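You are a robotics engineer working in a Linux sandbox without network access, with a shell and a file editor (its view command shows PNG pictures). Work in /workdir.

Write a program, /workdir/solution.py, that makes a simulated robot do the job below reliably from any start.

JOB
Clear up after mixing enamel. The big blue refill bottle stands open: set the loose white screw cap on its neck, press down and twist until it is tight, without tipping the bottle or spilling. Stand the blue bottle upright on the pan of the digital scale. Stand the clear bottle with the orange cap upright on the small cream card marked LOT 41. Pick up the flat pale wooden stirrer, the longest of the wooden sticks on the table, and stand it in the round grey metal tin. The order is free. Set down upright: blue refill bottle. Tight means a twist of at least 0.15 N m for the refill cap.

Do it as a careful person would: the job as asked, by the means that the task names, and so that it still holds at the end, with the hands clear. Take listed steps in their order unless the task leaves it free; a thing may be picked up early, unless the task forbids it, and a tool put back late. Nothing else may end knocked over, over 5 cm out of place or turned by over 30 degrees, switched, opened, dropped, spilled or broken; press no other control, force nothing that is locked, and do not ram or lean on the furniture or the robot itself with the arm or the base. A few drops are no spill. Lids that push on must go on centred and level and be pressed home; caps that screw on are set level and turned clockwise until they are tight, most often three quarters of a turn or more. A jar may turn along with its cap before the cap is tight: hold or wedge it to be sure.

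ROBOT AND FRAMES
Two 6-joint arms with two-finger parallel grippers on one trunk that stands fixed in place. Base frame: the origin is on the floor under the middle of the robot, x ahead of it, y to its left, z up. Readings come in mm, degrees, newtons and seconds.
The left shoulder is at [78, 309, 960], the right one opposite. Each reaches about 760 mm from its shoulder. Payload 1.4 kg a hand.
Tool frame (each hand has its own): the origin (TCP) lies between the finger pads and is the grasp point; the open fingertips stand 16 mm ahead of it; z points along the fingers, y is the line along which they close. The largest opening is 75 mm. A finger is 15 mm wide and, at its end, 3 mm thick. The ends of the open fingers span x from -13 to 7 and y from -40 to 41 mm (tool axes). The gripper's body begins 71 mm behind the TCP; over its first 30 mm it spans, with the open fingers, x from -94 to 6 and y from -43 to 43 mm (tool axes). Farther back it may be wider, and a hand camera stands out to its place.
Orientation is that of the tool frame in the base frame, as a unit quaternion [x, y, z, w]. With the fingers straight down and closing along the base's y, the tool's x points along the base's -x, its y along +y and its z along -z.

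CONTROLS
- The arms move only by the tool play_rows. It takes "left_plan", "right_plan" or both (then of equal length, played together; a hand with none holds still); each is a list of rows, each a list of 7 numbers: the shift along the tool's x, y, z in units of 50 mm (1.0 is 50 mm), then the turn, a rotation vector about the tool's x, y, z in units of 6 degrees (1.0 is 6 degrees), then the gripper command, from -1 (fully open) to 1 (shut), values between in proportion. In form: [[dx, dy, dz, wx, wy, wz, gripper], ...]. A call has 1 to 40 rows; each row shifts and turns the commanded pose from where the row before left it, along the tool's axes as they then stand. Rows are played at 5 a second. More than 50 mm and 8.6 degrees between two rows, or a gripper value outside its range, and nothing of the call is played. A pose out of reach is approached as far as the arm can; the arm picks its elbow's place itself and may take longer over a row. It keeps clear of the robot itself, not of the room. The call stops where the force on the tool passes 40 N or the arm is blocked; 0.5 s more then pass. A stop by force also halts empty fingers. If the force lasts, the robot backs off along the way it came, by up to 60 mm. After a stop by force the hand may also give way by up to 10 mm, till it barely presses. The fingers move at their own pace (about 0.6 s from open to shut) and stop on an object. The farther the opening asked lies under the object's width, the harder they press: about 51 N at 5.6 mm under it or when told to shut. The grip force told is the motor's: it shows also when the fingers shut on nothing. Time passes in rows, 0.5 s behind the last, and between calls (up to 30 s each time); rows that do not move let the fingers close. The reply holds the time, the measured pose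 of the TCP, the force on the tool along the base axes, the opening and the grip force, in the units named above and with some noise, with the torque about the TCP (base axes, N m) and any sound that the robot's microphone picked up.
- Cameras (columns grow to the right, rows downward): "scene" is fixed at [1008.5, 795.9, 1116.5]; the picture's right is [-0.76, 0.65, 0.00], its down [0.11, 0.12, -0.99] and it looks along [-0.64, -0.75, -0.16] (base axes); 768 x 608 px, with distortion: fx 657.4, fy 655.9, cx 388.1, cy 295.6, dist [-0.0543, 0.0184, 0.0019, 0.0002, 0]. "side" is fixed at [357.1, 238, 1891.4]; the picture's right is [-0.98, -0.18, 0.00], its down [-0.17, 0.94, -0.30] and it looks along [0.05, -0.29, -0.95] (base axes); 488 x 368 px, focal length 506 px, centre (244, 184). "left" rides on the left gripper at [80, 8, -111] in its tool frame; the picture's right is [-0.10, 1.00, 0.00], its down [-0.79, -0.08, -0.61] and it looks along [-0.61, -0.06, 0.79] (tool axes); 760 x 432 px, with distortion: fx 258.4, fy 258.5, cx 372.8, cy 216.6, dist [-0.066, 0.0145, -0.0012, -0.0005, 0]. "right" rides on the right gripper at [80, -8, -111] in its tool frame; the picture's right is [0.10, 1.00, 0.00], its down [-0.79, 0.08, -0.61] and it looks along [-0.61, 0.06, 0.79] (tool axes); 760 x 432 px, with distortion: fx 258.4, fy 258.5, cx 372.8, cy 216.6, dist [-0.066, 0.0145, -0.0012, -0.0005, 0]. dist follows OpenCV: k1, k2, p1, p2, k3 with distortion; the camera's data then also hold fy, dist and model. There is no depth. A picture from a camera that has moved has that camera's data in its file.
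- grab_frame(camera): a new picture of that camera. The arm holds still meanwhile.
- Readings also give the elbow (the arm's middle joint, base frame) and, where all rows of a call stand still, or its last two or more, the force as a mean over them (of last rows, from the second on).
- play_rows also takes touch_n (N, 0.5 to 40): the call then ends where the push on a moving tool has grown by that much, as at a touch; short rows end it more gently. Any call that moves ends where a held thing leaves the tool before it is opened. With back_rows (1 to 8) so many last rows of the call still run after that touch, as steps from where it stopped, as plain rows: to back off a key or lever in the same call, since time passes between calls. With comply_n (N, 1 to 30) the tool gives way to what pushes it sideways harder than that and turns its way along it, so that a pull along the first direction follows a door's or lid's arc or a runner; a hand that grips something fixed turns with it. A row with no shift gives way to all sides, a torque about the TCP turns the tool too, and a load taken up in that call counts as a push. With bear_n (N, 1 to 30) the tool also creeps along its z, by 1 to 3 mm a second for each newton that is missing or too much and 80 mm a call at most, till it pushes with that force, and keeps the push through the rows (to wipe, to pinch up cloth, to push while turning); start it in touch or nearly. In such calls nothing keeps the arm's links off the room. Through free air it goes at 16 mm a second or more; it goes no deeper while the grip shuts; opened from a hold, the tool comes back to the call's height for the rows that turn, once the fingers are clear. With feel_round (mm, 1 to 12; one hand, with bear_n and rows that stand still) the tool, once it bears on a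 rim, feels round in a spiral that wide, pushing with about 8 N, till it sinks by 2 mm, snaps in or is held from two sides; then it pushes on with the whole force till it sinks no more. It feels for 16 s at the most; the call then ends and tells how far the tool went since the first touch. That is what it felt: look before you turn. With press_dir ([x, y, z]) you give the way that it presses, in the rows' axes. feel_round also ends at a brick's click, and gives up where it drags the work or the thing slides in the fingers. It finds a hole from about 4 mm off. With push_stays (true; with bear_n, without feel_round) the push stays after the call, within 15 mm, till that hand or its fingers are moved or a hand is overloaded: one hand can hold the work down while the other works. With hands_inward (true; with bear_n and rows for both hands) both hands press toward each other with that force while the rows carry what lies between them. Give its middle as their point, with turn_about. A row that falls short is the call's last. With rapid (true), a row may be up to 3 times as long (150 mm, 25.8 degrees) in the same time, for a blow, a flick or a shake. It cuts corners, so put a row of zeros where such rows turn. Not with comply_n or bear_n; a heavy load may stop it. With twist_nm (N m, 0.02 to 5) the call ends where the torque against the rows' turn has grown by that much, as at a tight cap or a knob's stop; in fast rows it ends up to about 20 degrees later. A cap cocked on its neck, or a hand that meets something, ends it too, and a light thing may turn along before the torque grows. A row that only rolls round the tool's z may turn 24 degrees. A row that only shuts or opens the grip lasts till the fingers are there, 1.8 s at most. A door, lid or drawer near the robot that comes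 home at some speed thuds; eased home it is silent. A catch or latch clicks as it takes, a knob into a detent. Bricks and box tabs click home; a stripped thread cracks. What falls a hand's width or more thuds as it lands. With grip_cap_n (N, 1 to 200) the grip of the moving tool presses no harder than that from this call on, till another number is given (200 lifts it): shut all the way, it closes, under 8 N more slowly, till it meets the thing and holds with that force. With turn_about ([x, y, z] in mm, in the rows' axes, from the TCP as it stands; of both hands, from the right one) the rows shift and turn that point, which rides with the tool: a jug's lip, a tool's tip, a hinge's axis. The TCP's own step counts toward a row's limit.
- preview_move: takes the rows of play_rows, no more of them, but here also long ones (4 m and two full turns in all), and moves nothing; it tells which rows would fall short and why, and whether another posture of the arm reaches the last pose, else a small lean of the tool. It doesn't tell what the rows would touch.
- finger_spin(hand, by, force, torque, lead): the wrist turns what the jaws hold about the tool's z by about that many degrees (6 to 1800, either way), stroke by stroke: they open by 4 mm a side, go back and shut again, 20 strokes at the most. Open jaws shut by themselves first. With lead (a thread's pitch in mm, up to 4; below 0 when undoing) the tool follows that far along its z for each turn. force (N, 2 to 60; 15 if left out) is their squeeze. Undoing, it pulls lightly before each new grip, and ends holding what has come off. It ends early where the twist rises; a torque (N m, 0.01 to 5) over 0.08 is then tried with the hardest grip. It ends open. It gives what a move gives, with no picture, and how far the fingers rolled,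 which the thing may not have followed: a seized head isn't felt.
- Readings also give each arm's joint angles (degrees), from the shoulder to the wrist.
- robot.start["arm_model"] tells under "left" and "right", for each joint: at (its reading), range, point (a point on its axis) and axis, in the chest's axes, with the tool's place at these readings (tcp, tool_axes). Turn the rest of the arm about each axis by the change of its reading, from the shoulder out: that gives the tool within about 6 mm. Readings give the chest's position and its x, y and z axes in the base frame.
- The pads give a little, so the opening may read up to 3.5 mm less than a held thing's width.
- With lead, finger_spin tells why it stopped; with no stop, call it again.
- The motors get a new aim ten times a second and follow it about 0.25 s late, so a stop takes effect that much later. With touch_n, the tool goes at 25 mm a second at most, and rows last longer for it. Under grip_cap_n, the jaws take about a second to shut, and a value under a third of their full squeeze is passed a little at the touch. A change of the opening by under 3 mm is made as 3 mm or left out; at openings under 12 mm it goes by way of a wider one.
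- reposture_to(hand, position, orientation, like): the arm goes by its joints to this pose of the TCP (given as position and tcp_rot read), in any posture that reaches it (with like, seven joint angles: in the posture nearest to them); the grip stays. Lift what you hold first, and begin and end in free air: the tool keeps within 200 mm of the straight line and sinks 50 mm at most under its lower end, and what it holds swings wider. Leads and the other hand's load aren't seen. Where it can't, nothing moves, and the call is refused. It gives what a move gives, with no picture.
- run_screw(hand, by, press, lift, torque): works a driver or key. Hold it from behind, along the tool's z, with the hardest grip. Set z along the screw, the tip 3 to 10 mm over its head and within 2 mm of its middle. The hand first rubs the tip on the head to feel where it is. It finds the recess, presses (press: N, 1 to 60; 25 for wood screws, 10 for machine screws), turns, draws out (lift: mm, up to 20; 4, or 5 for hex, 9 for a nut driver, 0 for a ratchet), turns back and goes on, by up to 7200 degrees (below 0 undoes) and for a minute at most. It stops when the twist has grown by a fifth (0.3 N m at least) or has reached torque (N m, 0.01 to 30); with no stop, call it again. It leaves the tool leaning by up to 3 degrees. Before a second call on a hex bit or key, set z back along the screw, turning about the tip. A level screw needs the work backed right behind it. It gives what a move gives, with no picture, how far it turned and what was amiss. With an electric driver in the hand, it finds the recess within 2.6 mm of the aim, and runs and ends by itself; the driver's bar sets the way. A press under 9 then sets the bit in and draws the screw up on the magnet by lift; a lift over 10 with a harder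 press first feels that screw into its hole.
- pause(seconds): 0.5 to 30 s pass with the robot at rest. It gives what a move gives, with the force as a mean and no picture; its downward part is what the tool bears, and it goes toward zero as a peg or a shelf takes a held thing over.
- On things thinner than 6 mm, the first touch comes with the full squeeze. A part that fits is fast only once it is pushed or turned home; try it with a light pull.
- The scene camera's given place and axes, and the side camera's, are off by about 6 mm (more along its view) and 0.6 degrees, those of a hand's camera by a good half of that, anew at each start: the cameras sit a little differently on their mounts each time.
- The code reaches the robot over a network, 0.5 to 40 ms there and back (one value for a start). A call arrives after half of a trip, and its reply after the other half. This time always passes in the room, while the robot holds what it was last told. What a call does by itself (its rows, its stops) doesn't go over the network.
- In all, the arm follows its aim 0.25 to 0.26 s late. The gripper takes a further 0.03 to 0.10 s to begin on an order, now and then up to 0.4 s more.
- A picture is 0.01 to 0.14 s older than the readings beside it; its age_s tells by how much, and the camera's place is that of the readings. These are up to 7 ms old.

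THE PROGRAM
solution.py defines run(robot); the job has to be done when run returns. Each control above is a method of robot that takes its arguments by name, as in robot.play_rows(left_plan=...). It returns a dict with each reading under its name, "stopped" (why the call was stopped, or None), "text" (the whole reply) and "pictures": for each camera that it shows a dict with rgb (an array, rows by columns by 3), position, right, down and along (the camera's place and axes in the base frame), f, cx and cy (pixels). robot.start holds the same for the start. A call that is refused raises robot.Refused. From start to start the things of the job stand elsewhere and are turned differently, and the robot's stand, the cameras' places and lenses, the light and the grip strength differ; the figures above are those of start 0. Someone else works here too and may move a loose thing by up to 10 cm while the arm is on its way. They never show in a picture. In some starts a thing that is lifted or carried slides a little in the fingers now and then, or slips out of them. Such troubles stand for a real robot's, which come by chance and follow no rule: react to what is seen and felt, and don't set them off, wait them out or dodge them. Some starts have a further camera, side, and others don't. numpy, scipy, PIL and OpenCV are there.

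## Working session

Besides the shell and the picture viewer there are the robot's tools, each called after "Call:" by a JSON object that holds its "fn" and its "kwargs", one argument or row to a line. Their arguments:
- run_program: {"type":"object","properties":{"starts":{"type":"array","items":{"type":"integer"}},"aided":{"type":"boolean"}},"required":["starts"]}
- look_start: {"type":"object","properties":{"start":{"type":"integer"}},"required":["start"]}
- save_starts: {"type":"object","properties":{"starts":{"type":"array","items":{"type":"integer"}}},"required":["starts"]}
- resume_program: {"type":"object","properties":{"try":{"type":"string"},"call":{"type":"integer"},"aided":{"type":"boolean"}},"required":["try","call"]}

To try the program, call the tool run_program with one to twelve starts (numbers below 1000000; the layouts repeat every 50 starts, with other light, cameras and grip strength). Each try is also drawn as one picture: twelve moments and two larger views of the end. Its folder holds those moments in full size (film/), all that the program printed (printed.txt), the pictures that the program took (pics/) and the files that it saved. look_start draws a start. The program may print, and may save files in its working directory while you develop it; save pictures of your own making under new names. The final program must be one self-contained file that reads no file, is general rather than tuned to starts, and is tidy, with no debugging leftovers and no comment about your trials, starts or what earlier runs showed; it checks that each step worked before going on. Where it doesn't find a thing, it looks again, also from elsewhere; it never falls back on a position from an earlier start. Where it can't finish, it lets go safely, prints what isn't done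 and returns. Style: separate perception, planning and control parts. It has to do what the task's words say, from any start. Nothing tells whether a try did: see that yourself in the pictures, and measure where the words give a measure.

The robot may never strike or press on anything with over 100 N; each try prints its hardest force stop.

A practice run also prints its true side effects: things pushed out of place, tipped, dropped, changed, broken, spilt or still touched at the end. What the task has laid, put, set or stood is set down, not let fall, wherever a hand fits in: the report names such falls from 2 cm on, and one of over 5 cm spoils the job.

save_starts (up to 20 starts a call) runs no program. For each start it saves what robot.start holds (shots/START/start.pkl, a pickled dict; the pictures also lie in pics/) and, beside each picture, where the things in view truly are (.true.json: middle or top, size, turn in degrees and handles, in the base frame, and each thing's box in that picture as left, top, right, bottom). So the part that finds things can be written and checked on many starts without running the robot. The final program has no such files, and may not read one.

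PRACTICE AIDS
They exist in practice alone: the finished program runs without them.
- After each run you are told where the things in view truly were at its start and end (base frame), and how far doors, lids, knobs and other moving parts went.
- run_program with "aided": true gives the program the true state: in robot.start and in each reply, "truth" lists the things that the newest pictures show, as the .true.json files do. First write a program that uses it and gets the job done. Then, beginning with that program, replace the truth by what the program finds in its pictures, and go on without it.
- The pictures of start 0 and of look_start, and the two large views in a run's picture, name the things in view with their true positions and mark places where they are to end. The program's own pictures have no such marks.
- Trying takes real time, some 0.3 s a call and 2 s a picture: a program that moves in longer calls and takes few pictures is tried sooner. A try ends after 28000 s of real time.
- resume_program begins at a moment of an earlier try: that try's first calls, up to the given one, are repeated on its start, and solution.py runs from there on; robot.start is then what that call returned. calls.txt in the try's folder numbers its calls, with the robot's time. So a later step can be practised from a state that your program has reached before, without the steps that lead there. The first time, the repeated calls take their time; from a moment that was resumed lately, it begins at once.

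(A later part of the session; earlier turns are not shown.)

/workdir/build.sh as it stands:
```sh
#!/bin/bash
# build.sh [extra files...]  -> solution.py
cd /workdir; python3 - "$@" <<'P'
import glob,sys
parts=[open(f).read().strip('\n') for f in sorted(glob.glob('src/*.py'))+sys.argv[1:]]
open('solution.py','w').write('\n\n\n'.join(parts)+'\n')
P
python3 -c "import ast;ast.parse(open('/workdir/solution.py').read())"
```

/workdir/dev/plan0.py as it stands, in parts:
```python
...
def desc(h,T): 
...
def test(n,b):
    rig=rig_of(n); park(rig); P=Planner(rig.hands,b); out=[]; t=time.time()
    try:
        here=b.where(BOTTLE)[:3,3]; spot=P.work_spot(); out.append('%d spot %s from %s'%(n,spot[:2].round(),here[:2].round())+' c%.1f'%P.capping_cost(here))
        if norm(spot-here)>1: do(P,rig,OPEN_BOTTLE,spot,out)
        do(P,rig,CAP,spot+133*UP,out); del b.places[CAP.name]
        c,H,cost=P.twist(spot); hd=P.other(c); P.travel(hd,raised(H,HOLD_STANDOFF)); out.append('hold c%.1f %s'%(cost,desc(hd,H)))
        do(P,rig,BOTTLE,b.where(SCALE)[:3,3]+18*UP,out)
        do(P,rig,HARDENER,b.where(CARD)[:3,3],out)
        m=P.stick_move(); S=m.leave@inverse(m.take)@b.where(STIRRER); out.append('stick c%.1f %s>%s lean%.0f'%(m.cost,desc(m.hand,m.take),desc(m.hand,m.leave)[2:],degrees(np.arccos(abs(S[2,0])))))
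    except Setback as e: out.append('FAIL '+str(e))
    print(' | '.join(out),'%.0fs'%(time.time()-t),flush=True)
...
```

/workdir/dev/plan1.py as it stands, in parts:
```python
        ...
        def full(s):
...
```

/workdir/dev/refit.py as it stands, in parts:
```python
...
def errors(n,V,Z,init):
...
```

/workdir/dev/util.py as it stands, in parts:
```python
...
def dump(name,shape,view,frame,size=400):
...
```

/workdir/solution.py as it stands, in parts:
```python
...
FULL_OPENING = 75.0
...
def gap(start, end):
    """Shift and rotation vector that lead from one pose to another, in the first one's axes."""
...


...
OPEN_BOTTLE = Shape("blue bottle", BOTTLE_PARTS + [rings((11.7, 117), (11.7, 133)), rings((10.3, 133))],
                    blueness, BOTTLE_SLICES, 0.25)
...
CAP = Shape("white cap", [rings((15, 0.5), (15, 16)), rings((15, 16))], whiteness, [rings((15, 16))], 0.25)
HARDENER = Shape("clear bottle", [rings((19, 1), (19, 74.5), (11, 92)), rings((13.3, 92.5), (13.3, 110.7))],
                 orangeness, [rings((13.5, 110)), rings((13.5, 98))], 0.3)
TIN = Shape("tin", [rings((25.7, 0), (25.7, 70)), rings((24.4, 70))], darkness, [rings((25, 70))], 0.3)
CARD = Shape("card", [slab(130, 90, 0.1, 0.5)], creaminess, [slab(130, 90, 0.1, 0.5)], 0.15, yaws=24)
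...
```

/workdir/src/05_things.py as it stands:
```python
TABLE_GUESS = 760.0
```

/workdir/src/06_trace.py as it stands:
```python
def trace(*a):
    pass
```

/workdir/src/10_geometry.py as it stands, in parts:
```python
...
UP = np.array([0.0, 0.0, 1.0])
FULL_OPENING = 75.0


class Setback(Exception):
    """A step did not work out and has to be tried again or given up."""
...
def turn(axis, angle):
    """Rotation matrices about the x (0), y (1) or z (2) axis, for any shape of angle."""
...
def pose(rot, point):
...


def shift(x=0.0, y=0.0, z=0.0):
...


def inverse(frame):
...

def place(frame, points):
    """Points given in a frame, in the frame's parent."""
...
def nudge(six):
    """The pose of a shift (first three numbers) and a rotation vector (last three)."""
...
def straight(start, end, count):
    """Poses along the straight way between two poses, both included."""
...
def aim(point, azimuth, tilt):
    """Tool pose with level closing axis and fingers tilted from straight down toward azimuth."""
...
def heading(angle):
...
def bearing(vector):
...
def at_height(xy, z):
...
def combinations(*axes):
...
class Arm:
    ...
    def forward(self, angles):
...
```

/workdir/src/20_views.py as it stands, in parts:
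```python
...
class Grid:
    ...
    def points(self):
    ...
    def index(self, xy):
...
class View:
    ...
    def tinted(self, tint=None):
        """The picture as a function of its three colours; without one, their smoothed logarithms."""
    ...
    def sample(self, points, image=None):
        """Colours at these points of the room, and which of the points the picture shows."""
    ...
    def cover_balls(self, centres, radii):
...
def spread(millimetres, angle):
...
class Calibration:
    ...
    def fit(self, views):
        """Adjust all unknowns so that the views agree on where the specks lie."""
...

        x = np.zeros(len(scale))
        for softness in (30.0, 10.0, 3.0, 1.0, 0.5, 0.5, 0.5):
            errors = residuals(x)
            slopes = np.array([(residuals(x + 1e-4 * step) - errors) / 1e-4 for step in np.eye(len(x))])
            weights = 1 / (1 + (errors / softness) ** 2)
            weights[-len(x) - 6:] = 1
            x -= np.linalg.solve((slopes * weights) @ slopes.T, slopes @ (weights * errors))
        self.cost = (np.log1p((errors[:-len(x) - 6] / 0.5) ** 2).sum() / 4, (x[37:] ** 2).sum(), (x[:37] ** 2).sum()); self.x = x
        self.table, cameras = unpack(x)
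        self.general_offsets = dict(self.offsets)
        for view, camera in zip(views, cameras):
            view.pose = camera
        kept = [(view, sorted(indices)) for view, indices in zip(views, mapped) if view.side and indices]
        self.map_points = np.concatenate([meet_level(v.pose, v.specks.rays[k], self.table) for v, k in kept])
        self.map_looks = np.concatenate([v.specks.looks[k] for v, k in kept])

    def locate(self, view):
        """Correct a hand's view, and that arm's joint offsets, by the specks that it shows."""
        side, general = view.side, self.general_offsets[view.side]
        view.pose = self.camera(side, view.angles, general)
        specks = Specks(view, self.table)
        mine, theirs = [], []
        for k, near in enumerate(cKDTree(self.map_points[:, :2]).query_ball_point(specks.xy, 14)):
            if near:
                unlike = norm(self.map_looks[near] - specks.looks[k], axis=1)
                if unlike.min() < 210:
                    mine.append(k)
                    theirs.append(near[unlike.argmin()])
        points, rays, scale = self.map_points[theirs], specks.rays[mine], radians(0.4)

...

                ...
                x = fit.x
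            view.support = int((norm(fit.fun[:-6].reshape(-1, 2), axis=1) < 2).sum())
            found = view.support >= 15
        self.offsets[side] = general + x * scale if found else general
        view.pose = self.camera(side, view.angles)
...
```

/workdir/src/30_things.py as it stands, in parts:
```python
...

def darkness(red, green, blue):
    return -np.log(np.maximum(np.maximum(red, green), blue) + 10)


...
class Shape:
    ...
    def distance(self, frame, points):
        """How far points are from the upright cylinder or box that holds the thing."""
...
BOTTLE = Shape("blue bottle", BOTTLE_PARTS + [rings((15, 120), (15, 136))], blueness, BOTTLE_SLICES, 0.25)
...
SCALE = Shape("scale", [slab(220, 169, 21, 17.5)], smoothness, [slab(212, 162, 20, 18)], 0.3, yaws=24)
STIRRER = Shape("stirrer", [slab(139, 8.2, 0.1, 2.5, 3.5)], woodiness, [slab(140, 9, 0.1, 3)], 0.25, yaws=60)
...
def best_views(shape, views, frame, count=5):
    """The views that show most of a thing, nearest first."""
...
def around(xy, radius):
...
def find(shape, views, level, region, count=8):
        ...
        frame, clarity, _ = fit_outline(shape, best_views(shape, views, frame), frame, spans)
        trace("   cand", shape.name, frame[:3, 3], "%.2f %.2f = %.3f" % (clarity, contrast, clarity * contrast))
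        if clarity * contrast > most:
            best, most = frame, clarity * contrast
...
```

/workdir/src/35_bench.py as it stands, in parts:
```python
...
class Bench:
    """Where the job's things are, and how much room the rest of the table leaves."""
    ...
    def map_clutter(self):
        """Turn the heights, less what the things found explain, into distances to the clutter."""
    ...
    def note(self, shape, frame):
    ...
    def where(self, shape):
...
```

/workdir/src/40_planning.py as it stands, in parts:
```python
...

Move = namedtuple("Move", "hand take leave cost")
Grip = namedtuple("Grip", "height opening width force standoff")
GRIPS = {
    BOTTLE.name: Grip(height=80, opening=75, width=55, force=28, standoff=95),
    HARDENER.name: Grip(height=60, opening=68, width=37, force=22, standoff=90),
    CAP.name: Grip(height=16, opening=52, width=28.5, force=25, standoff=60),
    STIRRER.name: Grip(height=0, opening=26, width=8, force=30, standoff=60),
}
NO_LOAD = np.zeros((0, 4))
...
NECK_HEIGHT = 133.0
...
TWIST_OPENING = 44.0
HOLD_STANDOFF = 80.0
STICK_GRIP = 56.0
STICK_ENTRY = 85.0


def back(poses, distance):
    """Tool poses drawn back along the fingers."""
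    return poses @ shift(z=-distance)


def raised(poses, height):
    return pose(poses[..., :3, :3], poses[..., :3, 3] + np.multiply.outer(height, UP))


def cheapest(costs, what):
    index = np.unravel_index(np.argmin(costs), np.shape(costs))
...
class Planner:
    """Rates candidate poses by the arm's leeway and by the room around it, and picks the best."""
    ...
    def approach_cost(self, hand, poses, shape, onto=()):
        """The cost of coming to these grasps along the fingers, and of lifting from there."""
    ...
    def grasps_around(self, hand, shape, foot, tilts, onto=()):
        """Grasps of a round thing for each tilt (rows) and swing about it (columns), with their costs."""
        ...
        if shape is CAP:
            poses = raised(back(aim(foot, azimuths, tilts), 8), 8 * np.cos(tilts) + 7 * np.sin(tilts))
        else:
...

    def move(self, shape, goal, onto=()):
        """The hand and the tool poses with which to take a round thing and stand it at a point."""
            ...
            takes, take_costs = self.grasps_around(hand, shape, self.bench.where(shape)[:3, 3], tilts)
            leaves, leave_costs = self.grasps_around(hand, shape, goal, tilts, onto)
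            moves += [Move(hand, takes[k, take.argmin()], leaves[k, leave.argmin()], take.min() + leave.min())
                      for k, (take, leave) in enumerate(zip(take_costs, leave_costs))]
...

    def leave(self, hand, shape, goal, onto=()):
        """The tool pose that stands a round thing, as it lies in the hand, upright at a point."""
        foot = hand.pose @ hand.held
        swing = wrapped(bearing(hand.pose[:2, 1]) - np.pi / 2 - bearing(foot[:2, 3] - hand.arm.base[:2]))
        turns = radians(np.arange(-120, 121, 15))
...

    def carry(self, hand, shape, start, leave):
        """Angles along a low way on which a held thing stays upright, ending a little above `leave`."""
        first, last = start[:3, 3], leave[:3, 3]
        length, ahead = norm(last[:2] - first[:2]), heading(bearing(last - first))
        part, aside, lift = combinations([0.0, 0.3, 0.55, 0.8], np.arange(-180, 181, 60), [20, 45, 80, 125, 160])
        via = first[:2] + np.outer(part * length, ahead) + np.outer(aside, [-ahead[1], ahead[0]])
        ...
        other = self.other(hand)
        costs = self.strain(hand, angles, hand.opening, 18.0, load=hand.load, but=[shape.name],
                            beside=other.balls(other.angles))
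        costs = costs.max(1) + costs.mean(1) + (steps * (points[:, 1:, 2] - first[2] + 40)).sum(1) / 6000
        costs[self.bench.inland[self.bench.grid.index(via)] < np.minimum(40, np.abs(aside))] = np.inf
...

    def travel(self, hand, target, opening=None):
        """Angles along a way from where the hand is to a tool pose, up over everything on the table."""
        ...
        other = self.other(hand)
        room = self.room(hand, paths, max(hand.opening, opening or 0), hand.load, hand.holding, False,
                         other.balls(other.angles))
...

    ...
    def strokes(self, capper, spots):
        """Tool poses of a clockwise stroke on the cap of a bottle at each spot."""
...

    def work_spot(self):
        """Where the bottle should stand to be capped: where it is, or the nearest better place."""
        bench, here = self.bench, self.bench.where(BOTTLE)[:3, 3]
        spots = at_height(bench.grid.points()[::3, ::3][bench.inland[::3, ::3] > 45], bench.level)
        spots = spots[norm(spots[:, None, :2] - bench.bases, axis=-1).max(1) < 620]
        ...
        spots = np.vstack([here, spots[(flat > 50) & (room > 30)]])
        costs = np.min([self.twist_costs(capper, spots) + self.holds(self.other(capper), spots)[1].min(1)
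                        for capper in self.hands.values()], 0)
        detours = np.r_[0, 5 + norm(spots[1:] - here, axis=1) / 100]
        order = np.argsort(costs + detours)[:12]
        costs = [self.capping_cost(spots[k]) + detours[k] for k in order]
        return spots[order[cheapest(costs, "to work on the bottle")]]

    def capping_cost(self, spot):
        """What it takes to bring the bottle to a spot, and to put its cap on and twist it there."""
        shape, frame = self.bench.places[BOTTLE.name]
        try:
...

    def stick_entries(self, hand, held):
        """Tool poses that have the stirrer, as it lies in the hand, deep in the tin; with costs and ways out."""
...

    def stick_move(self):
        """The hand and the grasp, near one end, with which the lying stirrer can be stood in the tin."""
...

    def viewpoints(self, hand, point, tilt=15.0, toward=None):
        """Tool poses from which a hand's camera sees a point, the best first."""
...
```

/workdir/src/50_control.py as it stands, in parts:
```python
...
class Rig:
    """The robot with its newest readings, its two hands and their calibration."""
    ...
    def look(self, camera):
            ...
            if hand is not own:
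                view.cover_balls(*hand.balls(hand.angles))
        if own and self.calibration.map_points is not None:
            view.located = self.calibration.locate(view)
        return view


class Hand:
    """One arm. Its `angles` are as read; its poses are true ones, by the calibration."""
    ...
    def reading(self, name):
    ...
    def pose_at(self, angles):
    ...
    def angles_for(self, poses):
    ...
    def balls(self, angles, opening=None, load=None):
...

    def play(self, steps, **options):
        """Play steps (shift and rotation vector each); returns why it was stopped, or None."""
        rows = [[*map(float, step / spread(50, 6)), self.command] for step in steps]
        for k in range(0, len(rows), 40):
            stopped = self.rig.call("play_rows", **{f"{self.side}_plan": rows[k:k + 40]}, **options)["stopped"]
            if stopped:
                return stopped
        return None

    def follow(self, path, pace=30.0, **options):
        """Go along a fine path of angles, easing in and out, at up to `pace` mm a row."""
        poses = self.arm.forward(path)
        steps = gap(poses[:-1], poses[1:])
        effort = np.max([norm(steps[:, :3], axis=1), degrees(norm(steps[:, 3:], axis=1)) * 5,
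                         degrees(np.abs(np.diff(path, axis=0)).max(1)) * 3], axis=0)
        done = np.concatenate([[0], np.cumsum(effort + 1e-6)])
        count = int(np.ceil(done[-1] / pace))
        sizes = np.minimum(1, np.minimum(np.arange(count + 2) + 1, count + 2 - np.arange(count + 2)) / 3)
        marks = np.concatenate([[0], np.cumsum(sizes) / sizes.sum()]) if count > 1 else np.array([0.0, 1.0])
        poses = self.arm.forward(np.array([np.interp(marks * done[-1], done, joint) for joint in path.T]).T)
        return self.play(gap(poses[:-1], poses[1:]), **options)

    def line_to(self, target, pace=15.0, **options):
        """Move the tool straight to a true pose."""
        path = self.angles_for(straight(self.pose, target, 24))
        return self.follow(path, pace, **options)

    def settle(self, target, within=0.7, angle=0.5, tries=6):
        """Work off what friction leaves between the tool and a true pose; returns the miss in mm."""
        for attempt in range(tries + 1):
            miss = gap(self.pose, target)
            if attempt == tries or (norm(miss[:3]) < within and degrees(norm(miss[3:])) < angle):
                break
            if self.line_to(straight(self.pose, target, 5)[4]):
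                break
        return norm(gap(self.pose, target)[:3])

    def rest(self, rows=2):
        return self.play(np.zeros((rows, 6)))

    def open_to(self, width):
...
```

View /workdir/view/a.png

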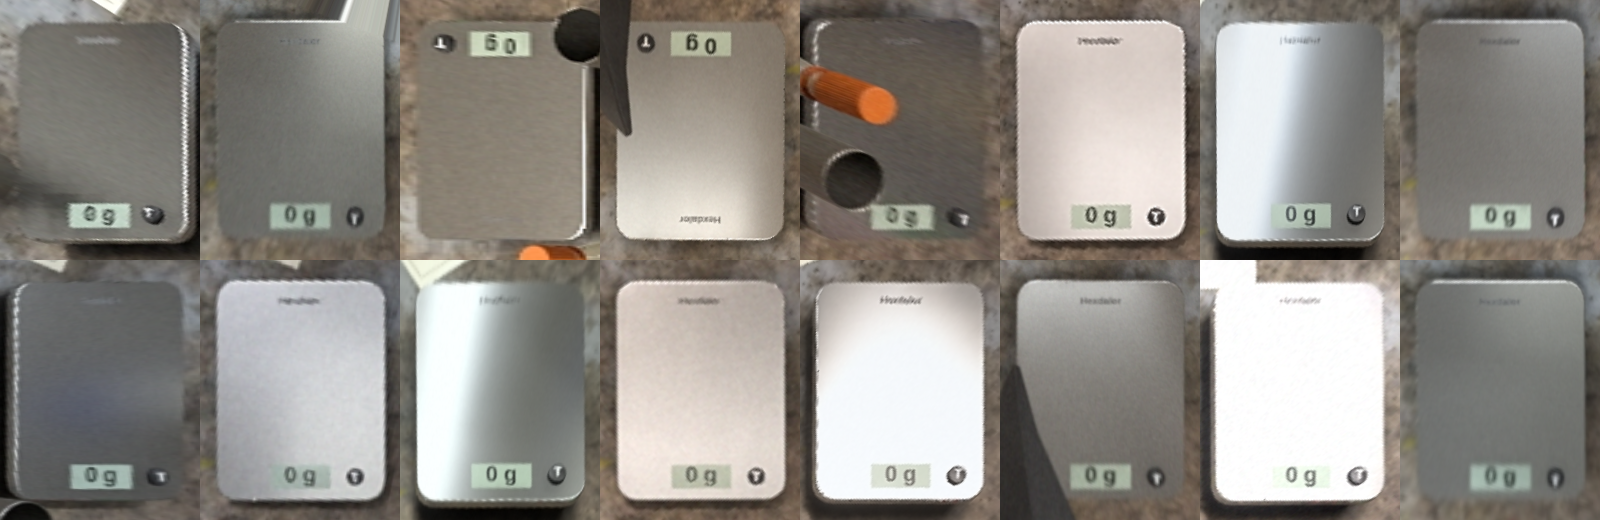

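```bash
cd /workdir && git init -q 2>/dev/null; printf 'runs\nshots\ncache\nview\npics\nstart0\n__pycache__\n' > .gitignore; git add -A >/dev/null 2>&1; git -c user.name=a -c user.email=a@b commit -qm "before job" ; rm src/06_trace.py
python3 - <<'P'
import re
def sub(f,a,b):
    s=open(f).read(); assert s.count(a)==1,(f,a,s.count(a)); open(f,'w').write(s.replace(a,b))
open('src/05_things.py','w').write('')
import os; os.remove('src/05_things.py')
open('src/00_head.py','w').write('''"""Clear up after mixing enamel: cap the refill bottle and put it, the hardener and the stirrer away.

The file has four parts: geometry, perception, planning and control.
"""
''')
sub('src/10_geometry.py','FULL_OPENING = 75.0\n','FULL_OPENING = 75.0\nTABLE_GUESS = 760.0\n')
sub('src/20_views.py',"        self.cost = (np.log1p((errors[:-len(x) - 6] / 0.5) ** 2).sum() / 4, (x[37:] ** 2).sum(), (x[:37] ** 2).sum()); self.x = x\n","")
sub('src/20_views.py',"""            view.support = int((norm(fit.fun[:-6].reshape(-1, 2), axis=1) < 2).sum())
            found = view.support >= 15
""","""            found = (norm(fit.fun[:-6].reshape(-1, 2), axis=1) < 2).sum() >= 15
""")
sub('src/30_things.py','''        trace("   cand", shape.name, frame[:3, 3], "%.2f %.2f = %.3f" % (clarity, contrast, clarity * contrast))\n''','')
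sub('src/30_things.py','def darkness(','''def greenness(red, green, blue):
    return (2 * green - red - blue) / (green + 15)


def darkness(''')
open('src/30_things.py','a').write('''

def half_turned(frame):
    return frame @ pose(turn(2, np.pi), np.zeros(3))


def toward_display(scale, views):
    """The scale's pose, turned so that its x axis points to the end with the greenish display."""
    display = at_height(np.transpose(combinations(np.arange(78, 95, 4), np.arange(-24, 25, 4))), SCALE.height)
    ends, green = (scale, half_turned(scale)), []
    for end in ends:
        samples = [view.sample(place(end, display), view.tinted(greenness)) for view in best_views(SCALE, views, scale)]
        green.append(np.median(np.concatenate([[0]] + [values[shown] for values, shown in samples])))
    return ends[int(np.argmax(green))]
''')
# planning
s=open('src/40_planning.py').read()
a=s.index('        detours = np.r_[0, 5'); b=s.index('    def capping_cost')
s=s[:a]+'''        detours = np.r_[0, 5 + norm(spots[1:] - here, axis=1) / 100]
        bounds, costs = costs + detours, np.full(len(spots), np.inf)
        for k in np.argsort(bounds)[:70]:
            if bounds[k] < costs.min() - 0.5:
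                costs[k] = self.capping_cost(spots[k]) + detours[k]
        return spots[cheapest(costs, "to work on the bottle")]

'''+s[b:]
a=s.index('        spots = at_height(bench.grid.points()[::3'); b=s.index('        costs = np.min([self.twist_costs')
s=s[:a]+'''        spots = self.free_spots(BOTTLE)
        spots = np.vstack([here, spots[norm(spots[:, None, :2] - bench.bases, axis=-1).max(1) < 620]])
'''+s[b:]
a=s.index('    def work_spot')
s=s[:a]+'''    def free_spots(self, shape):
        """Points of the table where a thing can be put without touching another."""
        bench = self.bench
        spots = at_height(bench.grid.points()[::4, ::4][bench.inland[::4, ::4] > shape.radius + 17], bench.level)
        room = np.min([bench.room(spots + z * UP, [shape.name]) for z in (30, 60)], 0)
        apart = np.min([other.distance(frame, spots) for name, (other, frame) in bench.places.items()
                        if name != shape.name], 0)
        return spots[(apart > shape.radius + 22) & (room > 30)]

'''+s[a:]
a=s.index('    def stick_move'); b=s.index('    def viewpoints')
s=s[:a]+'''    def stick_costs(self, hand, frames):
        """The costs of each of the stirrer's grasps (columns) where it lies in these ways (rows)."""
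        return self.approach_cost(hand, frames[:, None] @ STICK_GRASPS, STIRRER) + STICK_STEEPNESS

    def stick_move(self):
        """How to take the lying stirrer for the tin; if that is awkward, how to lay it down elsewhere first."""
        frame, moves = self.bench.where(STIRRER), []
        spots = self.free_spots(STIRRER)
        spots = spots[np.argsort(norm(spots - frame[:3, 3], axis=1))[:240:8]]
        spot, yaw = combinations(np.arange(len(spots)), radians(np.arange(0, 360, 20)))
        others = pose(turn(2, yaw), spots[spot])
        for hand in self.hands.values():
            takes = self.stick_costs(hand, frame[None])[0]
            if np.isfinite(takes.min()):
                entries = np.tile([self.stick_entries(hand, inverse(grasp))[2].min() for grasp in STICK_GRASPS[::2]], (2, 1))
                direct = takes + entries.T.ravel()
                moves.append(Move(hand, frame @ STICK_GRASPS[direct.argmin()], None, direct.min()))
                if direct.min() > RELAY_COST and len(others):
                    there = self.stick_costs(hand, others)
                    onward = (there + entries.T.ravel()).min(1) + norm(others[:, :3, 3] - frame[:3, 3], axis=1) / 200
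                    relayed = takes + there + onward[:, None] + RELAY_COST
                    other, grasp = np.unravel_index(relayed.argmin(), relayed.shape)
                    moves.append(Move(hand, frame @ STICK_GRASPS[grasp], others[other], relayed.min()))
        return moves[cheapest([move.cost for move in moves] + [np.inf], "to move the stirrer")[0]]

'''+s[b:]
s=s.replace('''STICK_GRIP = 56.0
STICK_ENTRY = 85.0
''','''STICK_ENTRY = 85.0
RELAY_COST = 5.0


def stick_grasps():
    """Tool poses in the lying stirrer's frame, by tilt, way round and end; and what speaks against the tilt."""
    tilt, flip, end = combinations(radians(np.arange(0, 41, 8)), [0, np.pi], [0, np.pi])
    corners = aim(-56 * at_height(heading(end), 0.0), end, tilt)
    return corners @ pose(turn(2, flip), [-7, 0, -16]), (tilt / radians(35)) ** 2


STICK_GRASPS, STICK_STEEPNESS = stick_grasps()
''')
s=s.replace('''entries = np.tile([self.stick_entries(hand, inverse(grasp))[2].min() for grasp in STICK_GRASPS[::2]], (2, 1))
                direct = takes + entries.T.ravel()''','''entries = np.repeat([self.stick_entries(hand, inverse(grasp))[2].min() for grasp in STICK_GRASPS[::2]], 2)
                direct = takes + entries''').replace("(there + entries.T.ravel())","(there + entries)")
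s=s.replace("Move = namedtuple(\"Move\", \"hand take leave cost\")","Move = namedtuple(\"Move\", \"hand take goal cost\")")
s=s.replace("""            leaves, leave_costs = self.grasps_around(hand, shape, goal, tilts, onto)
            moves += [Move(hand, takes[k, take.argmin()], leaves[k, leave.argmin()], take.min() + leave.min())""","""            leave_costs = self.grasps_around(hand, shape, goal, tilts, onto)[1]
            moves += [Move(hand, takes[k, take.argmin()], goal, take.min() + leave.min())""")
s=s.replace("8 * np.cos(tilts) + 7 * np.sin(tilts))","2 + 8 * np.cos(tilts) + 7 * np.sin(tilts))")
open('src/40_planning.py','w').write(s)
sub('dev/plan0.py',"m=P.stick_move(); S=m.leave@inverse(m.take)@b.where(STIRRER); out.append('stick c%.1f %s>%s lean%.0f'%(m.cost,desc(m.hand,m.take),desc(m.hand,m.leave)[2:],degrees(np.arccos(abs(S[2,0])))))",
"""t1=time.time(); m=P.stick_move()
        if m.goal is not None:
            out.append('relay c%.1f %s to %s %.0f'%(m.cost,desc(m.hand,m.take),m.goal[:2,3].round(),degrees(bearing(m.goal[:2,0])))); b.note(STIRRER,m.goal); m=P.stick_move()
        held=inverse(m.take)@b.where(STIRRER); L,_,c=P.stick_entries(m.hand,held); L=L[c.argmin()]; S=L@held; out.append('stick c%.1f %s>%s lean%.0f %.1fs'%(m.cost,desc(m.hand,m.take),desc(m.hand,L)[2:],degrees(np.arccos(min(1,abs(S[2,0])))),time.time()-t1))""")
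P
OMP_NUM_THREADS=1 python3 dev/plan0.py 26 47 6 29 1 20 8 14 | cut -c1-600
```

```text
26 spot [380. 134.] from [289.  70.] cinf | blue  c0.1 l t0 r-0 y-0 lee37>t0 r-0 y-0 lee32 up20 len110 room38 | white c0.0 l t5 r-0 y-0 lee23>t5 r-0 y-0 lee26 up153 len148 room20 | hold c0.9 r t68 r-103 y68 lee15 | blue  c1.4 r t30 r0 y0 lee22>t30 r0 y0 lee20 up39 len230 room20 | clear c0.1 r t0 r0 y0 lee42>t0 r0 y0 lee37 up20 len188 room19 | stick c0.8 r t32 r-4 y-2 lee48>t58 r100 y-58 lee18 lean0 0.3s 1s
47 spot [452. 110.] from [438. 245.] cinf | blue  c0.1 l t10 r0 y0 lee35>t10 r0 y0 lee25 up20 len136 room48 | white c1.4 l t30 r0 y0 lee15>t30 r0 y0 lee36 up154 len392 room20 | hold c2.9 r t68 r-106 y67 lee12 | blue  c6.7 l t60 r0 y0 lee35>t60 r0 y0 lee17 up41 len260 room20 | clear c0.5 r t20 r-0 y-0 lee39>t20 r-0 y-0 lee20 up21 len104 room19 | relay c7.2 r t24 r2 y1 lee14 to [ 596. -322.] -60 | stick c0.8 r t16 r-108 y15 lee10>t74 r8 y26 lee23 lean0 0.6s 1s
6 spot [404. 158.] from [487. 315.] cinf | blue  c0.1 l t10 r0 y0 lee27>t10 r0 y0 lee36 up20 len178 room48 | white c0.5 l t20 r0 y0 lee15>t20 r0 y0 lee38 up153 len367 room20 | hold c1.2 r t68 r-106 y67 lee12 | blue  c3.6 l t40 r0 y0 lee39>t40 r0 y0 lee11 up40 len266 room20 | clear c2.7 r t40 r0 y0 lee21>t40 r0 y0 lee47 up22 len200 room19 | relay c5.7 r t16 r7 y2 lee15 to [ 572. -250.] -60 | stick c0.0 r t0 r-104 y0 lee14>t90 r0 y20 lee28 lean0 0.6s 1s
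29 spot [ 399. -121.] from [ 399. -121.] c1.0 | white c0.2 r t15 r-0 y-0 lee19>t15 r-0 y-0 lee33 up153 len255 room18 | hold c0.9 l t68 r104 y-68 lee14 | blue  c0.1 r t10 r-0 y-0 lee35>t10 r-0 y-0 lee33 up38 len291 room20 | clear c0.2 r t0 r-24 y0 lee35>t0 r-12 y0 lee32 up19 len131 room19 | stick c16.0 r t0 r-15 y0 lee31>t84 r16 y64 lee21 lean7 0.6s 1s
1 spot [392. -96.] from [392. -96.] c0.9 | white c0.1 r t10 r0 y0 lee24>t10 r0 y0 lee29 up153 len220 room20 | hold c0.9 l t68 r90 y-68 lee19 | blue  c0.1 r t10 r0 y0 lee34>t10 r0 y0 lee38 up38 len345 room20 | clear c3.8 r t10 r-22 y4 lee43>t10 r-11 y2 lee41 up80 len326 room17 | stick c7.5 r t0 r-28 y0 lee43>t83 r103 y-83 lee5 lean7 0.8s 1s
20 spot [384. -83.] from [384. -83.] c1.2 | white c0.5 r t20 r-0 y-0 lee16>t20 r-0 y-0 lee36 up153 len353 room15 | hold c0.9 l t68 r78 y-68 lee15 | blue  c0.1 r t10 r-0 y-0 lee34>t10 r-0 y-0 lee30 up38 len302 room20 | clear c0.1 r t0 r13 y-0 lee46>t0 r12 y-0 lee33 up44 len250 room19 | relay c8.8 r t0 r-12 y0 lee48 to [ 236. -562.] 40 | stick c0.1 r t8 r-75 y8 lee43>t82 r-14 y-60 lee28 lean0 0.9s 2s
8 spot [404. 134.] from [599. 202.] cinf | blue  c1.4 l t30 r-0 y-0 lee20>t30 r-0 y-0 lee47 up21 len207 room20 | white c0.1 l t10 r-0 y-0 lee18>t10 r-0 y-0 lee30 up153 len244 room16 | hold c0.9 r t68 r-105 y68 lee13 | blue  c2.7 l t40 r-0 y-0 lee41>t40 r-0 y-0 lee21 up40 len221 room20 | clear c0.1 r t10 r0 y0 lee44>t10 r0 y0 lee27 up20 len137 room19 | relay c5.3 r t8 r3 y0 lee22 to [ 572. -274.] -60 | stick c0.1 r t8 r-104 y8 lee14>t82 r12 y56 lee20 lean0 0.8s 2s
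14 spot [380. 182.] from [326. 180.] cinf | blue  c0.1 l t0 r0 y0 lee41>t0 r0 y0 lee35 up20 len54 room45 | white c0.0 l t5 r14 y1 lee24>t5 r14 y1 lee28 up153 len153 room20 | hold c1.6 r t68 r-107 y67 lee10 | blue  c1.4 l t30 r0 y0 lee43>t30 r0 y0 lee20 up39 len233 room20 | clear c0.5 r t0 r38 y-0 lee38>t0 r13 y-0 lee32 up20 len220 room19 | stick c1.5 r t32 r3 y2 lee48>t58 r-92 y58 lee26 lean7 0.3s 1sbash: git: command not found
```

```bash
cd /workdir && mkdir -p bak && cp -r src bak/src_a && python3 - <<'P'
def sub(f,a,b):
    s=open(f).read(); assert s.count(a)==1,(f,a,s.count(a)); open(f,'w').write(s.replace(a,b))
f='src/50_control.py'
sub(f,"view.cover_balls(*hand.balls(hand.angles))","view.cover_balls(*hand.balls(hand.angles, load=NO_LOAD))")
sub(f,"view.located = self.calibration.locate(view)","self.calibration.locate(view)")
s=open(f).read(); s=s[:s.index('    def play(')]+'''    def play(self, steps, **options):
        """Play steps (shift and rotation vector each) from the commanded pose on."""
        rows = [[*map(float, step / spread(50, 6)), self.command] for step in steps]
        for k in range(0, len(rows), 40):
            stopped = self.rig.call("play_rows", **{f"{self.side}_plan": rows[k:k + 40]}, **options)["stopped"]
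            if stopped:
                raise Setback(f"the {self.side} arm was stopped: {stopped}")

    def follow(self, path, pace=30.0):
        """Go along a fine path of angles, easing in and out, at up to `pace` mm a row."""
        poses = self.arm.forward(path)
        steps = gap(poses[:-1], poses[1:])
        effort = np.max([norm(steps[:, :3], axis=1), degrees(norm(steps[:, 3:], axis=1)) * 5,
                         degrees(np.abs(np.diff(path, axis=0)).max(1)) * 3], axis=0)
        done = np.concatenate([[0], np.cumsum(effort + 1e-6)])
        count = int(np.ceil(done[-1] / pace))
        sizes = np.minimum(1, np.minimum(np.arange(count + 2) + 1, count + 2 - np.arange(count + 2)) / 3)
        marks = np.concatenate([[0], np.cumsum(sizes) / sizes.sum()]) if count > 1 else np.array([0.0, 1.0])
        poses = self.arm.forward(np.array([np.interp(marks * done[-1], done, joint) for joint in path.T]).T)
        self.play(gap(poses[:-1], poses[1:]))

    def swing_to(self, target):
        self.follow(np.linspace(self.angles, self.angles_for(target), 40))

    def slide(self, start, end, pace=15.0):
        """Command the straight way between two true poses, wherever the tool has got to."""
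        self.follow(self.angles_for(straight(start, end, 24)), pace)

    def rise(self, height):
        self.slide(self.pose, raised(self.pose, height))

    def move_to(self, target, within=2.5):
        """Go straight to a true pose and work off what friction leaves, down to `within` mm."""
        self.slide(self.pose, target)
        for _ in range(6):
            miss = gap(self.pose, target)
            if norm(miss[:3]) < within and degrees(norm(miss[3:])) < 0.7 * within:
                break
            self.slide(self.pose, self.pose @ nudge(0.8 * miss))

    def lower(self, expected):
        """Sink in small steps till the hand is borne, about `expected` mm down, and take the push off."""
        depths, start = [0.0], self.pose[2, 3]
        while depths[-1] < expected + 30:
            self.rise(-3.0)
            depths.append(start - self.pose[2, 3])
            patience = 4 if depths[-1] > expected - 3 else 6
            if len(depths) > patience and depths[-1] - depths[-1 - patience] < 2:
                self.rise(3.0 * (patience - 1))
                return depths[-1]
        raise Setback("nothing bears the hand where it should")

    def rest(self, rows=2):
        self.play(np.zeros((rows, 6)))

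    def open_to(self, width):
        self.command = 1 - 2 * width / FULL_OPENING
        self.shape = self.held = None
        self.play(np.zeros((1, 6)))

    def shut(self, force, width):
        """Close the fingers on something this wide."""
        self.command = 1.0
        self.play(np.zeros((1, 6)), grip_cap_n=force)
        self.rest()
        if abs(self.opening - width) > 4:
            raise Setback(f"the fingers closed to {self.opening:.0f} mm instead of {width:.0f} mm")
'''
open(f,'w').write(s)
f='src/40_planning.py'
sub(f,'''    def carry(self, hand, shape, start, leave):
        """Angles along a low way on which a held thing stays upright, ending a little above `leave`."""
''','''    def carry(self, hand, leave):
        """Angles along a low way on which a held thing stays upright, ending a little above `leave`."""
        shape, start = hand.shape, hand.pose
''')
sub(f,"[20, 45, 80, 125, 160])","[0, 25, 60, 105, 140])")
sub(f,"first[2] + 40)).sum(1)","first[2] + 60)).sum(1)")
sub(f,"    def leave(self, hand, shape, goal, onto=()):","    def leave(self, hand, goal, onto=()):")
sub(f,"        foot = hand.pose @ hand.held\n","        shape, foot = hand.shape, hand.pose @ hand.held\n")
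sub(f,"def travel(self, hand, target, opening=None):","def travel(self, hand, target):")
sub(f,"max(hand.opening, opening or 0)","hand.opening")
P
cat > src/60_scout.py <<'E'
# ======================================================================================
# Control: taking the cameras where they are needed
# ======================================================================================

REST = (-45, 220, 0, 0, 260)
TOUR = ((-55, 200, -12, 0, 250), (-60, 300, 0, -20, 260), (-25, 330, 10, 30, 240), (5, 280, -5, 0, 240),
        (8, 440, 25, -30, 240), (25, 340, 0, 50, 205), (32, 500, 35, 20, 260), (52, 350, -3, -35, 210))


def station(hand, inward, reach, tilt, roll, height):
    """A tool pose over the table, mirrored for the two arms (degrees and mm)."""
    sign = 1 if hand.side == "right" else -1
    azimuth = radians(sign * inward)
    point = at_height(hand.arm.base[:2] + reach * heading(azimuth), TABLE_GUESS + height)
    return aim(point, azimuth, radians(tilt)) @ pose(turn(2, radians(sign * roll)), np.zeros(3))


class Scout:
    """Surveys the table, and keeps what the bench knows of the things up to date."""

    def __init__(self, rig):
        self.rig, self.hands = rig, list(rig.hands.values())
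        for hand in self.hands:
            hand.swing_to(station(hand, *REST))
        views = [view for hand in self.hands for view in self.tour(hand)] + self.overview()
        rig.calibration.fit(views)
        self.fixed_poses = [view.pose for view in views if not view.side]
        self.bench = bench = Bench(views, rig.calibration.table, [hand.arm.base for hand in self.hands])
        self.planner = Planner(rig.hands, bench)
        for shape in (OPEN_BOTTLE, CAP, HARDENER, TIN, CARD, SCALE, STIRRER):
            self.spot(shape, views, bench.level, bench.top)
        bench.map_clutter()

    def tour(self, hand):
        views = []
        for stop in TOUR:
            hand.swing_to(station(hand, *stop))
            hand.rest()
            views.append(self.rig.look(hand.side))
        hand.swing_to(station(hand, *REST))
        return views

    def overview(self):
        views = [self.rig.look(camera) for camera in self.rig.fixed_cameras]
        for view, known in zip(views, getattr(self, "fixed_poses", [])):
            view.pose = known
        return views

    def go(self, hand, target, within=4.0):
        hand.follow(self.planner.travel(hand, target), 22.0 if hand.shape else 30.0)
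        hand.move_to(target, within)

    def withdraw(self, hand):
        rest = station(hand, *REST)
        if norm(gap(hand.pose, rest)[:3]) > 30:
            hand.follow(self.planner.travel(hand, rest))

    def watch(self, hand, point, tilt=15.0, toward=None, skip=0):
        """A view of a point from where this hand sees it well; `skip` passes over the best places."""
        poses, _ = self.planner.viewpoints(hand, point, tilt, toward)
        for target in poses[skip:skip + 3]:
            with suppress(Setback):
                path = self.planner.travel(hand, target)
                break
        else:
            return []
        hand.follow(path)
        hand.rest()
        return [self.rig.look(hand.side)]

    def spot(self, shape, views, level, region, count=8):
        """Note where these views show a thing within a region; tells whether they do."""
        frame = find(shape, views, level, region, count)
        if frame is not None:
            self.bench.note(shape, toward_display(frame, views) if shape is SCALE else frame)
        return frame is not None

    def sight(self, shape, views):
        """Note where these views show a thing near its last place; tells whether they do."""
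        last = self.bench.where(shape)
        if not self.spot(shape, views, last[2, 3], around(last[:2, 3], 125), 3):
            return False
        if last[:3, 0] @ self.bench.where(shape)[:3, 0] < 0:
            self.bench.note(shape, half_turned(self.bench.where(shape)))
        return True

    def inspect(self, shape, views=()):
        """Where a thing is now: by the given views, else from near its last place, else from all over."""
        views, free = list(views), [hand for hand in self.hands if hand.command < 1]
        if views and self.sight(shape, views):
            return self.bench.where(shape)
        if shape.name in self.bench.places:
            point = self.bench.where(shape)[:3, 3] + shape.height / 2 * UP
            free.sort(key=lambda hand: norm(hand.arm.base - point))
            for hand, skip in [(hand, skip) for skip in (0, 8) for hand in free]:
                views += self.watch(hand, point, skip=skip)
                if views and self.sight(shape, views):
                    return self.bench.where(shape)
        for hand in free:
            self.withdraw(hand)
        views = self.overview() + [view for hand in free * (len(free) == 2) for view in self.tour(hand)]
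        if not self.spot(shape, views, self.bench.level, self.bench.top):
            raise Setback(f"the {shape.name} was not found")
        return self.bench.where(shape)

    def check_held(self, hand, views):
        """Note how a held thing lies in the fingers now."""
        spans = np.array([10, 1, 10, 0, radians(7), 0])
        frame, clarity, _ = fit_outline(hand.shape, views, hand.pose @ hand.held, spans)
        return frame
E
cat > src/70_job.py <<'E'
# ======================================================================================
# Control: the job
# ======================================================================================

class Job:
    """The steps of the job; each begins and ends with empty hands and can be repeated."""

    def __init__(self, rig):
        self.rig, self.scout = rig, Scout(rig)
        self.bench, self.planner = self.scout.bench, self.scout.planner

    def close_in(self, hand, shape, take, standoff):
        """Come to a grasp from its standoff, looking on the way; backs off if the thing has been moved."""
        planned = self.bench.where(shape)
        self.scout.go(hand, standoff)
        for part, within in ((0.6, 2.0), (1.0, 1.0)):
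            seen = self.scout.sight(shape, [self.rig.look(hand.side)])
            moved = self.bench.where(shape) @ inverse(planned)
            if not seen or np.abs(gap(take, moved @ take) / spread(15, 8)).max() > 1:
                hand.move_to(standoff, 5.0)
                if not seen:
                    self.scout.inspect(shape)
                return False
            hand.move_to(moved @ standoff @ nudge(part * gap(standoff, take)), within)
        return True

    def pick(self, shape, plan):
        """Take and lift a thing by the move that `plan` gives for where it is seen to be."""
        grip = GRIPS[shape.name]
        for _ in range(4):
            move = plan()
            hand, hover = move.hand, 5.0 * (shape is STIRRER)
            self.scout.withdraw(self.planner.other(hand))
            hand.open_to(grip.opening)
            if self.close_in(hand, shape, raised(move.take, hover), back(move.take, grip.standoff)):
                break
        else:
            raise Setback(f"the {shape.name} could not be followed")
        if hover:
            hand.lower(hover)
        self.rig.look(hand.side)
        hand.shut(grip.force, grip.width)
        frame, across = self.bench.where(shape), hand.pose[:3, 1]
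        yaw = bearing(across) - np.pi / 2
        if shape is STIRRER and heading(yaw) @ frame[:2, 0] < 0:
            yaw += np.pi
        held = inverse(hand.pose) @ pose(turn(2, yaw), frame[:3, 3])
        held[1, 3] = -held[1, 2] * min(grip.height, shape.height / 2 + 14)
        hand.shape, hand.held = shape, held
        self.scout.check_held(hand, [self.rig.look(hand.side)])
        hand.rise(22.0)
        self.scout.check_held(hand, [self.rig.look(hand.side)])
        return move

    def carry(self, hand, goal, onto=()):
        """Carry a round thing, upright, to a little above a point; returns the pose that sets it down."""
        leave = self.planner.leave(hand, goal, onto)
        path = self.planner.carry(hand, leave)
        hand.slide(hand.pose, hand.pose_at(path[0]))
        hand.follow(path, 18.0)
        hand.move_to(raised(leave, 20.0))
        return leave

    def let_go(self, hand):
        """Open the fingers, note where the thing was left and draw back from it."""
        shape, frame = hand.shape, hand.pose @ hand.held
        grip = GRIPS[shape.name]
        hand.open_to(grip.opening)
        hand.slide(hand.pose, back(hand.pose, grip.standoff))
        return frame

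    def stand(self, shape, goal_in, base=None):
        """Stand a bottle at the point that `goal_in` gives; `base` is the thing that it is to stand on."""
        hand = self.pick(shape, lambda: self.planner.move(shape, goal_in())).hand
        for _ in range(3):
            goal = goal_in()
            leave = self.carry(hand, goal)
            views = [self.rig.look(hand.side)]
            self.scout.check_held(hand, views)
            if base:
                self.scout.inspect(base, views)
            if norm(goal_in() - goal) < 10:
                break
        else:
            raise Setback(f"the {base.name} could not be followed")
        hand.move_to(raised(leave, 8.0), 1.5)
        hand.lower(8.0)
        self.let_go(hand)
        self.bench.note(shape, shift(*goal))
        if norm(self.scout.inspect(shape, [self.rig.look(hand.side)])[:3, 3] - goal) > 20:
            raise Setback(f"the {shape.name} does not stand where it was set down")

    def seat_cap(self):
        self.scout.inspect(OPEN_BOTTLE)
        spot = self.planner.work_spot()
        if norm(spot - self.bench.where(BOTTLE)[:3, 3]) > 1:
            self.stand(OPEN_BOTTLE, lambda: spot)
        neck = lambda: self.bench.where(BOTTLE)[:3, 3] + NECK_HEIGHT * UP
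        hand = self.pick(CAP, lambda: self.planner.move(CAP, neck(), [BOTTLE.name])).hand
        watcher = self.planner.other(hand)
        leave = self.carry(hand, neck(), [BOTTLE.name])
        self.scout.watch(watcher, neck(), 48.0, bearing(leave[:2, 1]))
        for _ in range(5):
            views = [self.rig.look(hand.side), self.rig.look(watcher.side)]
            self.scout.inspect(OPEN_BOTTLE, views)
            cap = self.scout.check_held(hand, views)
            aside = at_height((neck() - cap[:3, 3])[:2], 0.0)
            if norm(aside) > 10:
                self.carry(hand, neck(), [BOTTLE.name])
                continue
            on_neck = shift(*(neck() - cap[:3, 3])) @ hand.pose
            hand.move_to(raised(on_neck, 4.0), 0.6)
            self.rig.look(hand.side), self.rig.look(watcher.side)
            hand.rise(-8.0)
            hand.lower(4.0)
            self.rig.look(hand.side), self.rig.look(watcher.side)
            if on_neck[2, 3] - hand.pose[2, 3] > 5:
                break
            hand.move_to(raised(on_neck, 15.0))
        else:
            raise Setback("the cap does not go onto the neck")
        self.let_go(hand)
        del self.bench.places[CAP.name]
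        self.bench.note(BOTTLE, self.bench.where(BOTTLE))

    def tighten_cap(self):
        for _ in range(3):
            capper, hold, _ = self.planner.twist(self.bench.where(BOTTLE)[:3, 3])
            holder = self.planner.other(capper)
            self.scout.withdraw(capper)
            holder.open_to(FULL_OPENING)
            if self.close_in(holder, BOTTLE, hold, raised(hold, HOLD_STANDOFF)):
                break
        holder.shut(30, GRIPS[BOTTLE.name].width)
        capper.open_to(TWIST_OPENING)
        self.scout.go(capper, raised(self.planner.strokes(capper, self.bench.where(BOTTLE)[None, :3, 3])[0, 0], 40.0))
        for _ in range(5):
            views = [self.rig.look(capper.side), self.rig.look(holder.side)]
            cap = fit_outline(CAP, views, self.bench.where(BOTTLE) @ shift(z=123), spread(5, 0))[0]
            stroke = self.planner.strokes(capper, at_height(cap[None, :2, 3], self.bench.level))[0]
            capper.move_to(raised(stroke[0], 25.0))
            capper.move_to(stroke[0], 0.8)
            capper.shut(38, GRIPS[CAP.name].width)
            capper.rise(-15.0)
            poses, tight = straight(stroke[0], stroke[-1], 30), False
            k = 0
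            while k < 30 and not tight:
                twist = capper.reading("ft_torque")[2] - holder.reading("ft_torque")[2]
                step = min(1 if twist > 0.4 else 2, 30 - k)
                capper.slide(poses[k], poses[k + step], 30.0)
                k += step
                tight = capper.reading("ft_torque")[2] - holder.reading("ft_torque")[2] > 0.9
            capper.rise(13.0)
            capper.open_to(TWIST_OPENING)
            capper.move_to(raised(poses[k], 40.0))
            if tight:
                break
            capper.slide(capper.pose, raised(stroke[0], 40.0), 35.0)
        self.scout.withdraw(capper)
        self.rig.look(holder.side)
        holder.open_to(FULL_OPENING)
        holder.rise(HOLD_STANDOFF + 10)
        self.scout.withdraw(holder)
        if not tight:
            raise Setback("the cap did not get tight")

    def bottle_to_pan(self):
        self.scout.inspect(SCALE)
        self.stand(BOTTLE, lambda: place(self.bench.where(SCALE), [-18, 0, SCALE.height]), SCALE)

    def hardener_to_card(self):
        self.scout.inspect(CARD)
        self.stand(HARDENER, lambda: self.bench.where(CARD)[:3, 3] + 0.5 * UP, CARD)

    def stirrer_to_tin(self):
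        self.scout.inspect(TIN)
        for _ in range(3):
            move = self.pick(STIRRER, self.planner.stick_move)
            hand = move.hand
            if move.goal is None:
                break
            leave = move.goal @ inverse(hand.held)
            self.scout.go(hand, raised(leave, 25.0))
            hand.move_to(raised(leave, 6.0), 1.5)
            hand.lower(6.0)
            self.let_go(hand)
            self.bench.note(STIRRER, move.goal)
        poses, above, costs = self.planner.stick_entries(hand, hand.held)
        k = cheapest(costs, "to stand the stirrer in the tin")
        self.scout.go(hand, above[k])
        views = [self.rig.look(hand.side)]
        views += self.scout.watch(self.planner.other(hand), self.bench.where(TIN)[:3, 3] + 100 * UP, 48.0)
        self.scout.check_held(hand, views)
        self.scout.sight(TIN, views + self.scout.overview())
        hand.move_to(above[k], 1.5)
        hand.move_to(poses[k])
        self.let_go(hand)
        self.rig.look(hand.side)

    def run(self):
        for step in (self.seat_cap, self.tighten_cap, self.bottle_to_pan, self.stirrer_to_tin, self.hardener_to_card):
            step()
        for hand in self.rig.hands.values():
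            self.scout.withdraw(hand)


def run(robot):
    Job(Rig(robot)).run()
E
cat > dev/hooks.py <<'E'
import pickle, time, functools, traceback, sys
np.set_printoptions(suppress=True,precision=1,linewidth=200)
LOG=open('log.txt','w'); DEPTH=[0]; ST={'calls':0,'views':[],'truth':{},'rig':None}
def fmt(a):
    if isinstance(a,Hand): return a.side
    if isinstance(a,Shape): return a.name
    if isinstance(a,View): return 'v%s'%getattr(a,'no','')
    if isinstance(a,np.ndarray):
        if a.shape==(4,4): return '<%.1f %.1f %.1f|%.1f %.1f y%.0f>'%(*a[:3,3],*degrees(np.arcsin(a[:2,2].clip(-1,1))),degrees(bearing(a[:2,0])))
        return str(a.round(1)) if a.size<8 else 'arr%s'%(a.shape,)
    if isinstance(a,(float,np.floating)): return '%.2f'%a
    if isinstance(a,(list,tuple)): return '('+' '.join(map(fmt,a))+')'
    if callable(a): return 'f'
    return str(a)
def log(*a): print(' '*DEPTH[0]+' '.join(map(fmt,a)),file=LOG,flush=True)
def state(h):
    r=h.rig.readings; s=h.side
    return '%s F%s M%s w%.1f/%.0f'%(fmt(h.pose),np.round(r[s+'_wrist_force']).astype(int).tolist(),r[s+'_ft_torque'],h.opening,r[s+'_grip_force'])
def wrap(cls,name,enter=True):
    f=getattr(cls,name)
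    def g(self,*a,**k):
        if enter: log('>',name,*a,'#%d t%.0f'%(ST['calls'],ST['rig'].readings['time']))
        DEPTH[0]+=1; t=time.process_time()
        try: r=f(self,*a,**k)
        except Setback as e:
            DEPTH[0]-=1; log('!',name,str(e)); raise
        DEPTH[0]-=1
        if not enter or r is not None: log('<',name,*(() if enter else a),'=',r,state(self) if cls is Hand else '')
        return r
    setattr(cls,name,g)
_call=Rig.call
def call(self,control,**a):
    ST['rig']=self; r=_call(self,control,**a); ST['calls']+=1
    if r.get('stopped'): log('STOP',r['stopped'],r['text'][:300])
    for k in r:
        if 'sound' in k or 'heard' in k: log('SOUND',k,r[k])
    if control=='grab_frame':
        ST['truth']={t['name']:t for t in r.get('truth') or []}
    return r
Rig.call=call
_look=Rig.look
NAMES={'blue bottle':'blue refill bottle','white cap':'refill cap','clear bottle':'hardener bottle','tin':'stick tin','card':'lot card','scale':'digital scale pan','stirrer':'wooden stirrer'}
def true(name):
    t=ST['truth'].get(NAMES[name])
    return 'TRUE %s tilt %s yaw %s'%(t.get('centre',t.get('top')),t.get('tilt'),t.get('yaw')) if t else ''
def look(self,camera):
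    v=_look(self,camera); v.no=len(ST['views']); ST['views'].append(v)
    v.note={'call':ST['calls'],'truth':ST['truth'],'hands':{s:(h.pose,h.opening,h.shape and h.shape.name,h.held) for s,h in self.hands.items()}}
    if self.calibration.map_points is not None and v.side: log('look',camera,v,'' if self.calibration.offsets[camera] is not self.calibration.general_offsets[camera] else 'NOT LOCATED',*[true(h.shape.name) for h in self.hands.values() if h.shape])
    return v
Rig.look=look
_find=find
def find(shape,views,level,region,count=8):
    FITS.clear(); QUIET[0]=1; r=_find(shape,views,level,region,count); QUIET[0]=0
    log('find',shape,views[:3],r,'clar',[f[1] for f in FITS[:4]],'contr',CONTR[:4],true(shape.name)); return r
FITS=[]; CONTR=[]; QUIET=[0]; _fit=fit_outline; _cand=candidates
def candidates(*a):
    r=_cand(*a); CONTR[:]=[c for f,c in r]; return r
def fit_outline(shape,views,frame,spans):
    r=_fit(shape,views,frame,spans); FITS.append(r)
    if not QUIET[0]: log('fit',shape,views,frame,'->',*r,true(shape.name))
    return r
for n,f in list(Job.__dict__.items()):
    if callable(f) and not n.startswith('_') and not isinstance(f,staticmethod): wrap(Job,n)
for n in ('inspect','watch','withdraw'): wrap(Scout,n)
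for n in ('work_spot','twist','stick_move'):
    if n!='twist': wrap(Planner,n,False)
for n in ('move_to','lower','shut','open_to'): wrap(Hand,n,False)
_slide=Hand.slide
def slide(self,*a):
    _slide(self,*a); o=[h for h in self.rig.hands.values() if h is not self][0]
    if sys._getframe(1).f_code.co_name!='move_to' and (VERBOSE or o.command==1): log('slide',state(self),('| '+state(o)) if o.command==1 else '')
Hand.slide=slide
VERBOSE=True
_run=run
def run(robot):
    try: _run(robot)
    except Exception: log(traceback.format_exc()); print(traceback.format_exc().splitlines()[-1])
    log('END calls',ST['calls'],'time',ST['rig'].readings['time'],'cpu',time.process_time())
    pickle.dump([{k:x for k,x in v.__dict__.items() if k not in('specks','tints')} for v in ST['views']],open('views.pkl','wb'))
    c=ST['rig'].calibration
    pickle.dump({k:v for k,v in c.__dict__.items() if k!='arms'}|{'bases':{s:h.arm.stand for s,h in ST['rig'].hands.items()}},open('cal.pkl','wb'))
E
./build.sh dev/hooks.py; df -h /workdir | tail -1; du -sh runs
```

```text
/dev/vda        252G  3.1G   79G   4% /
841M	runs
```

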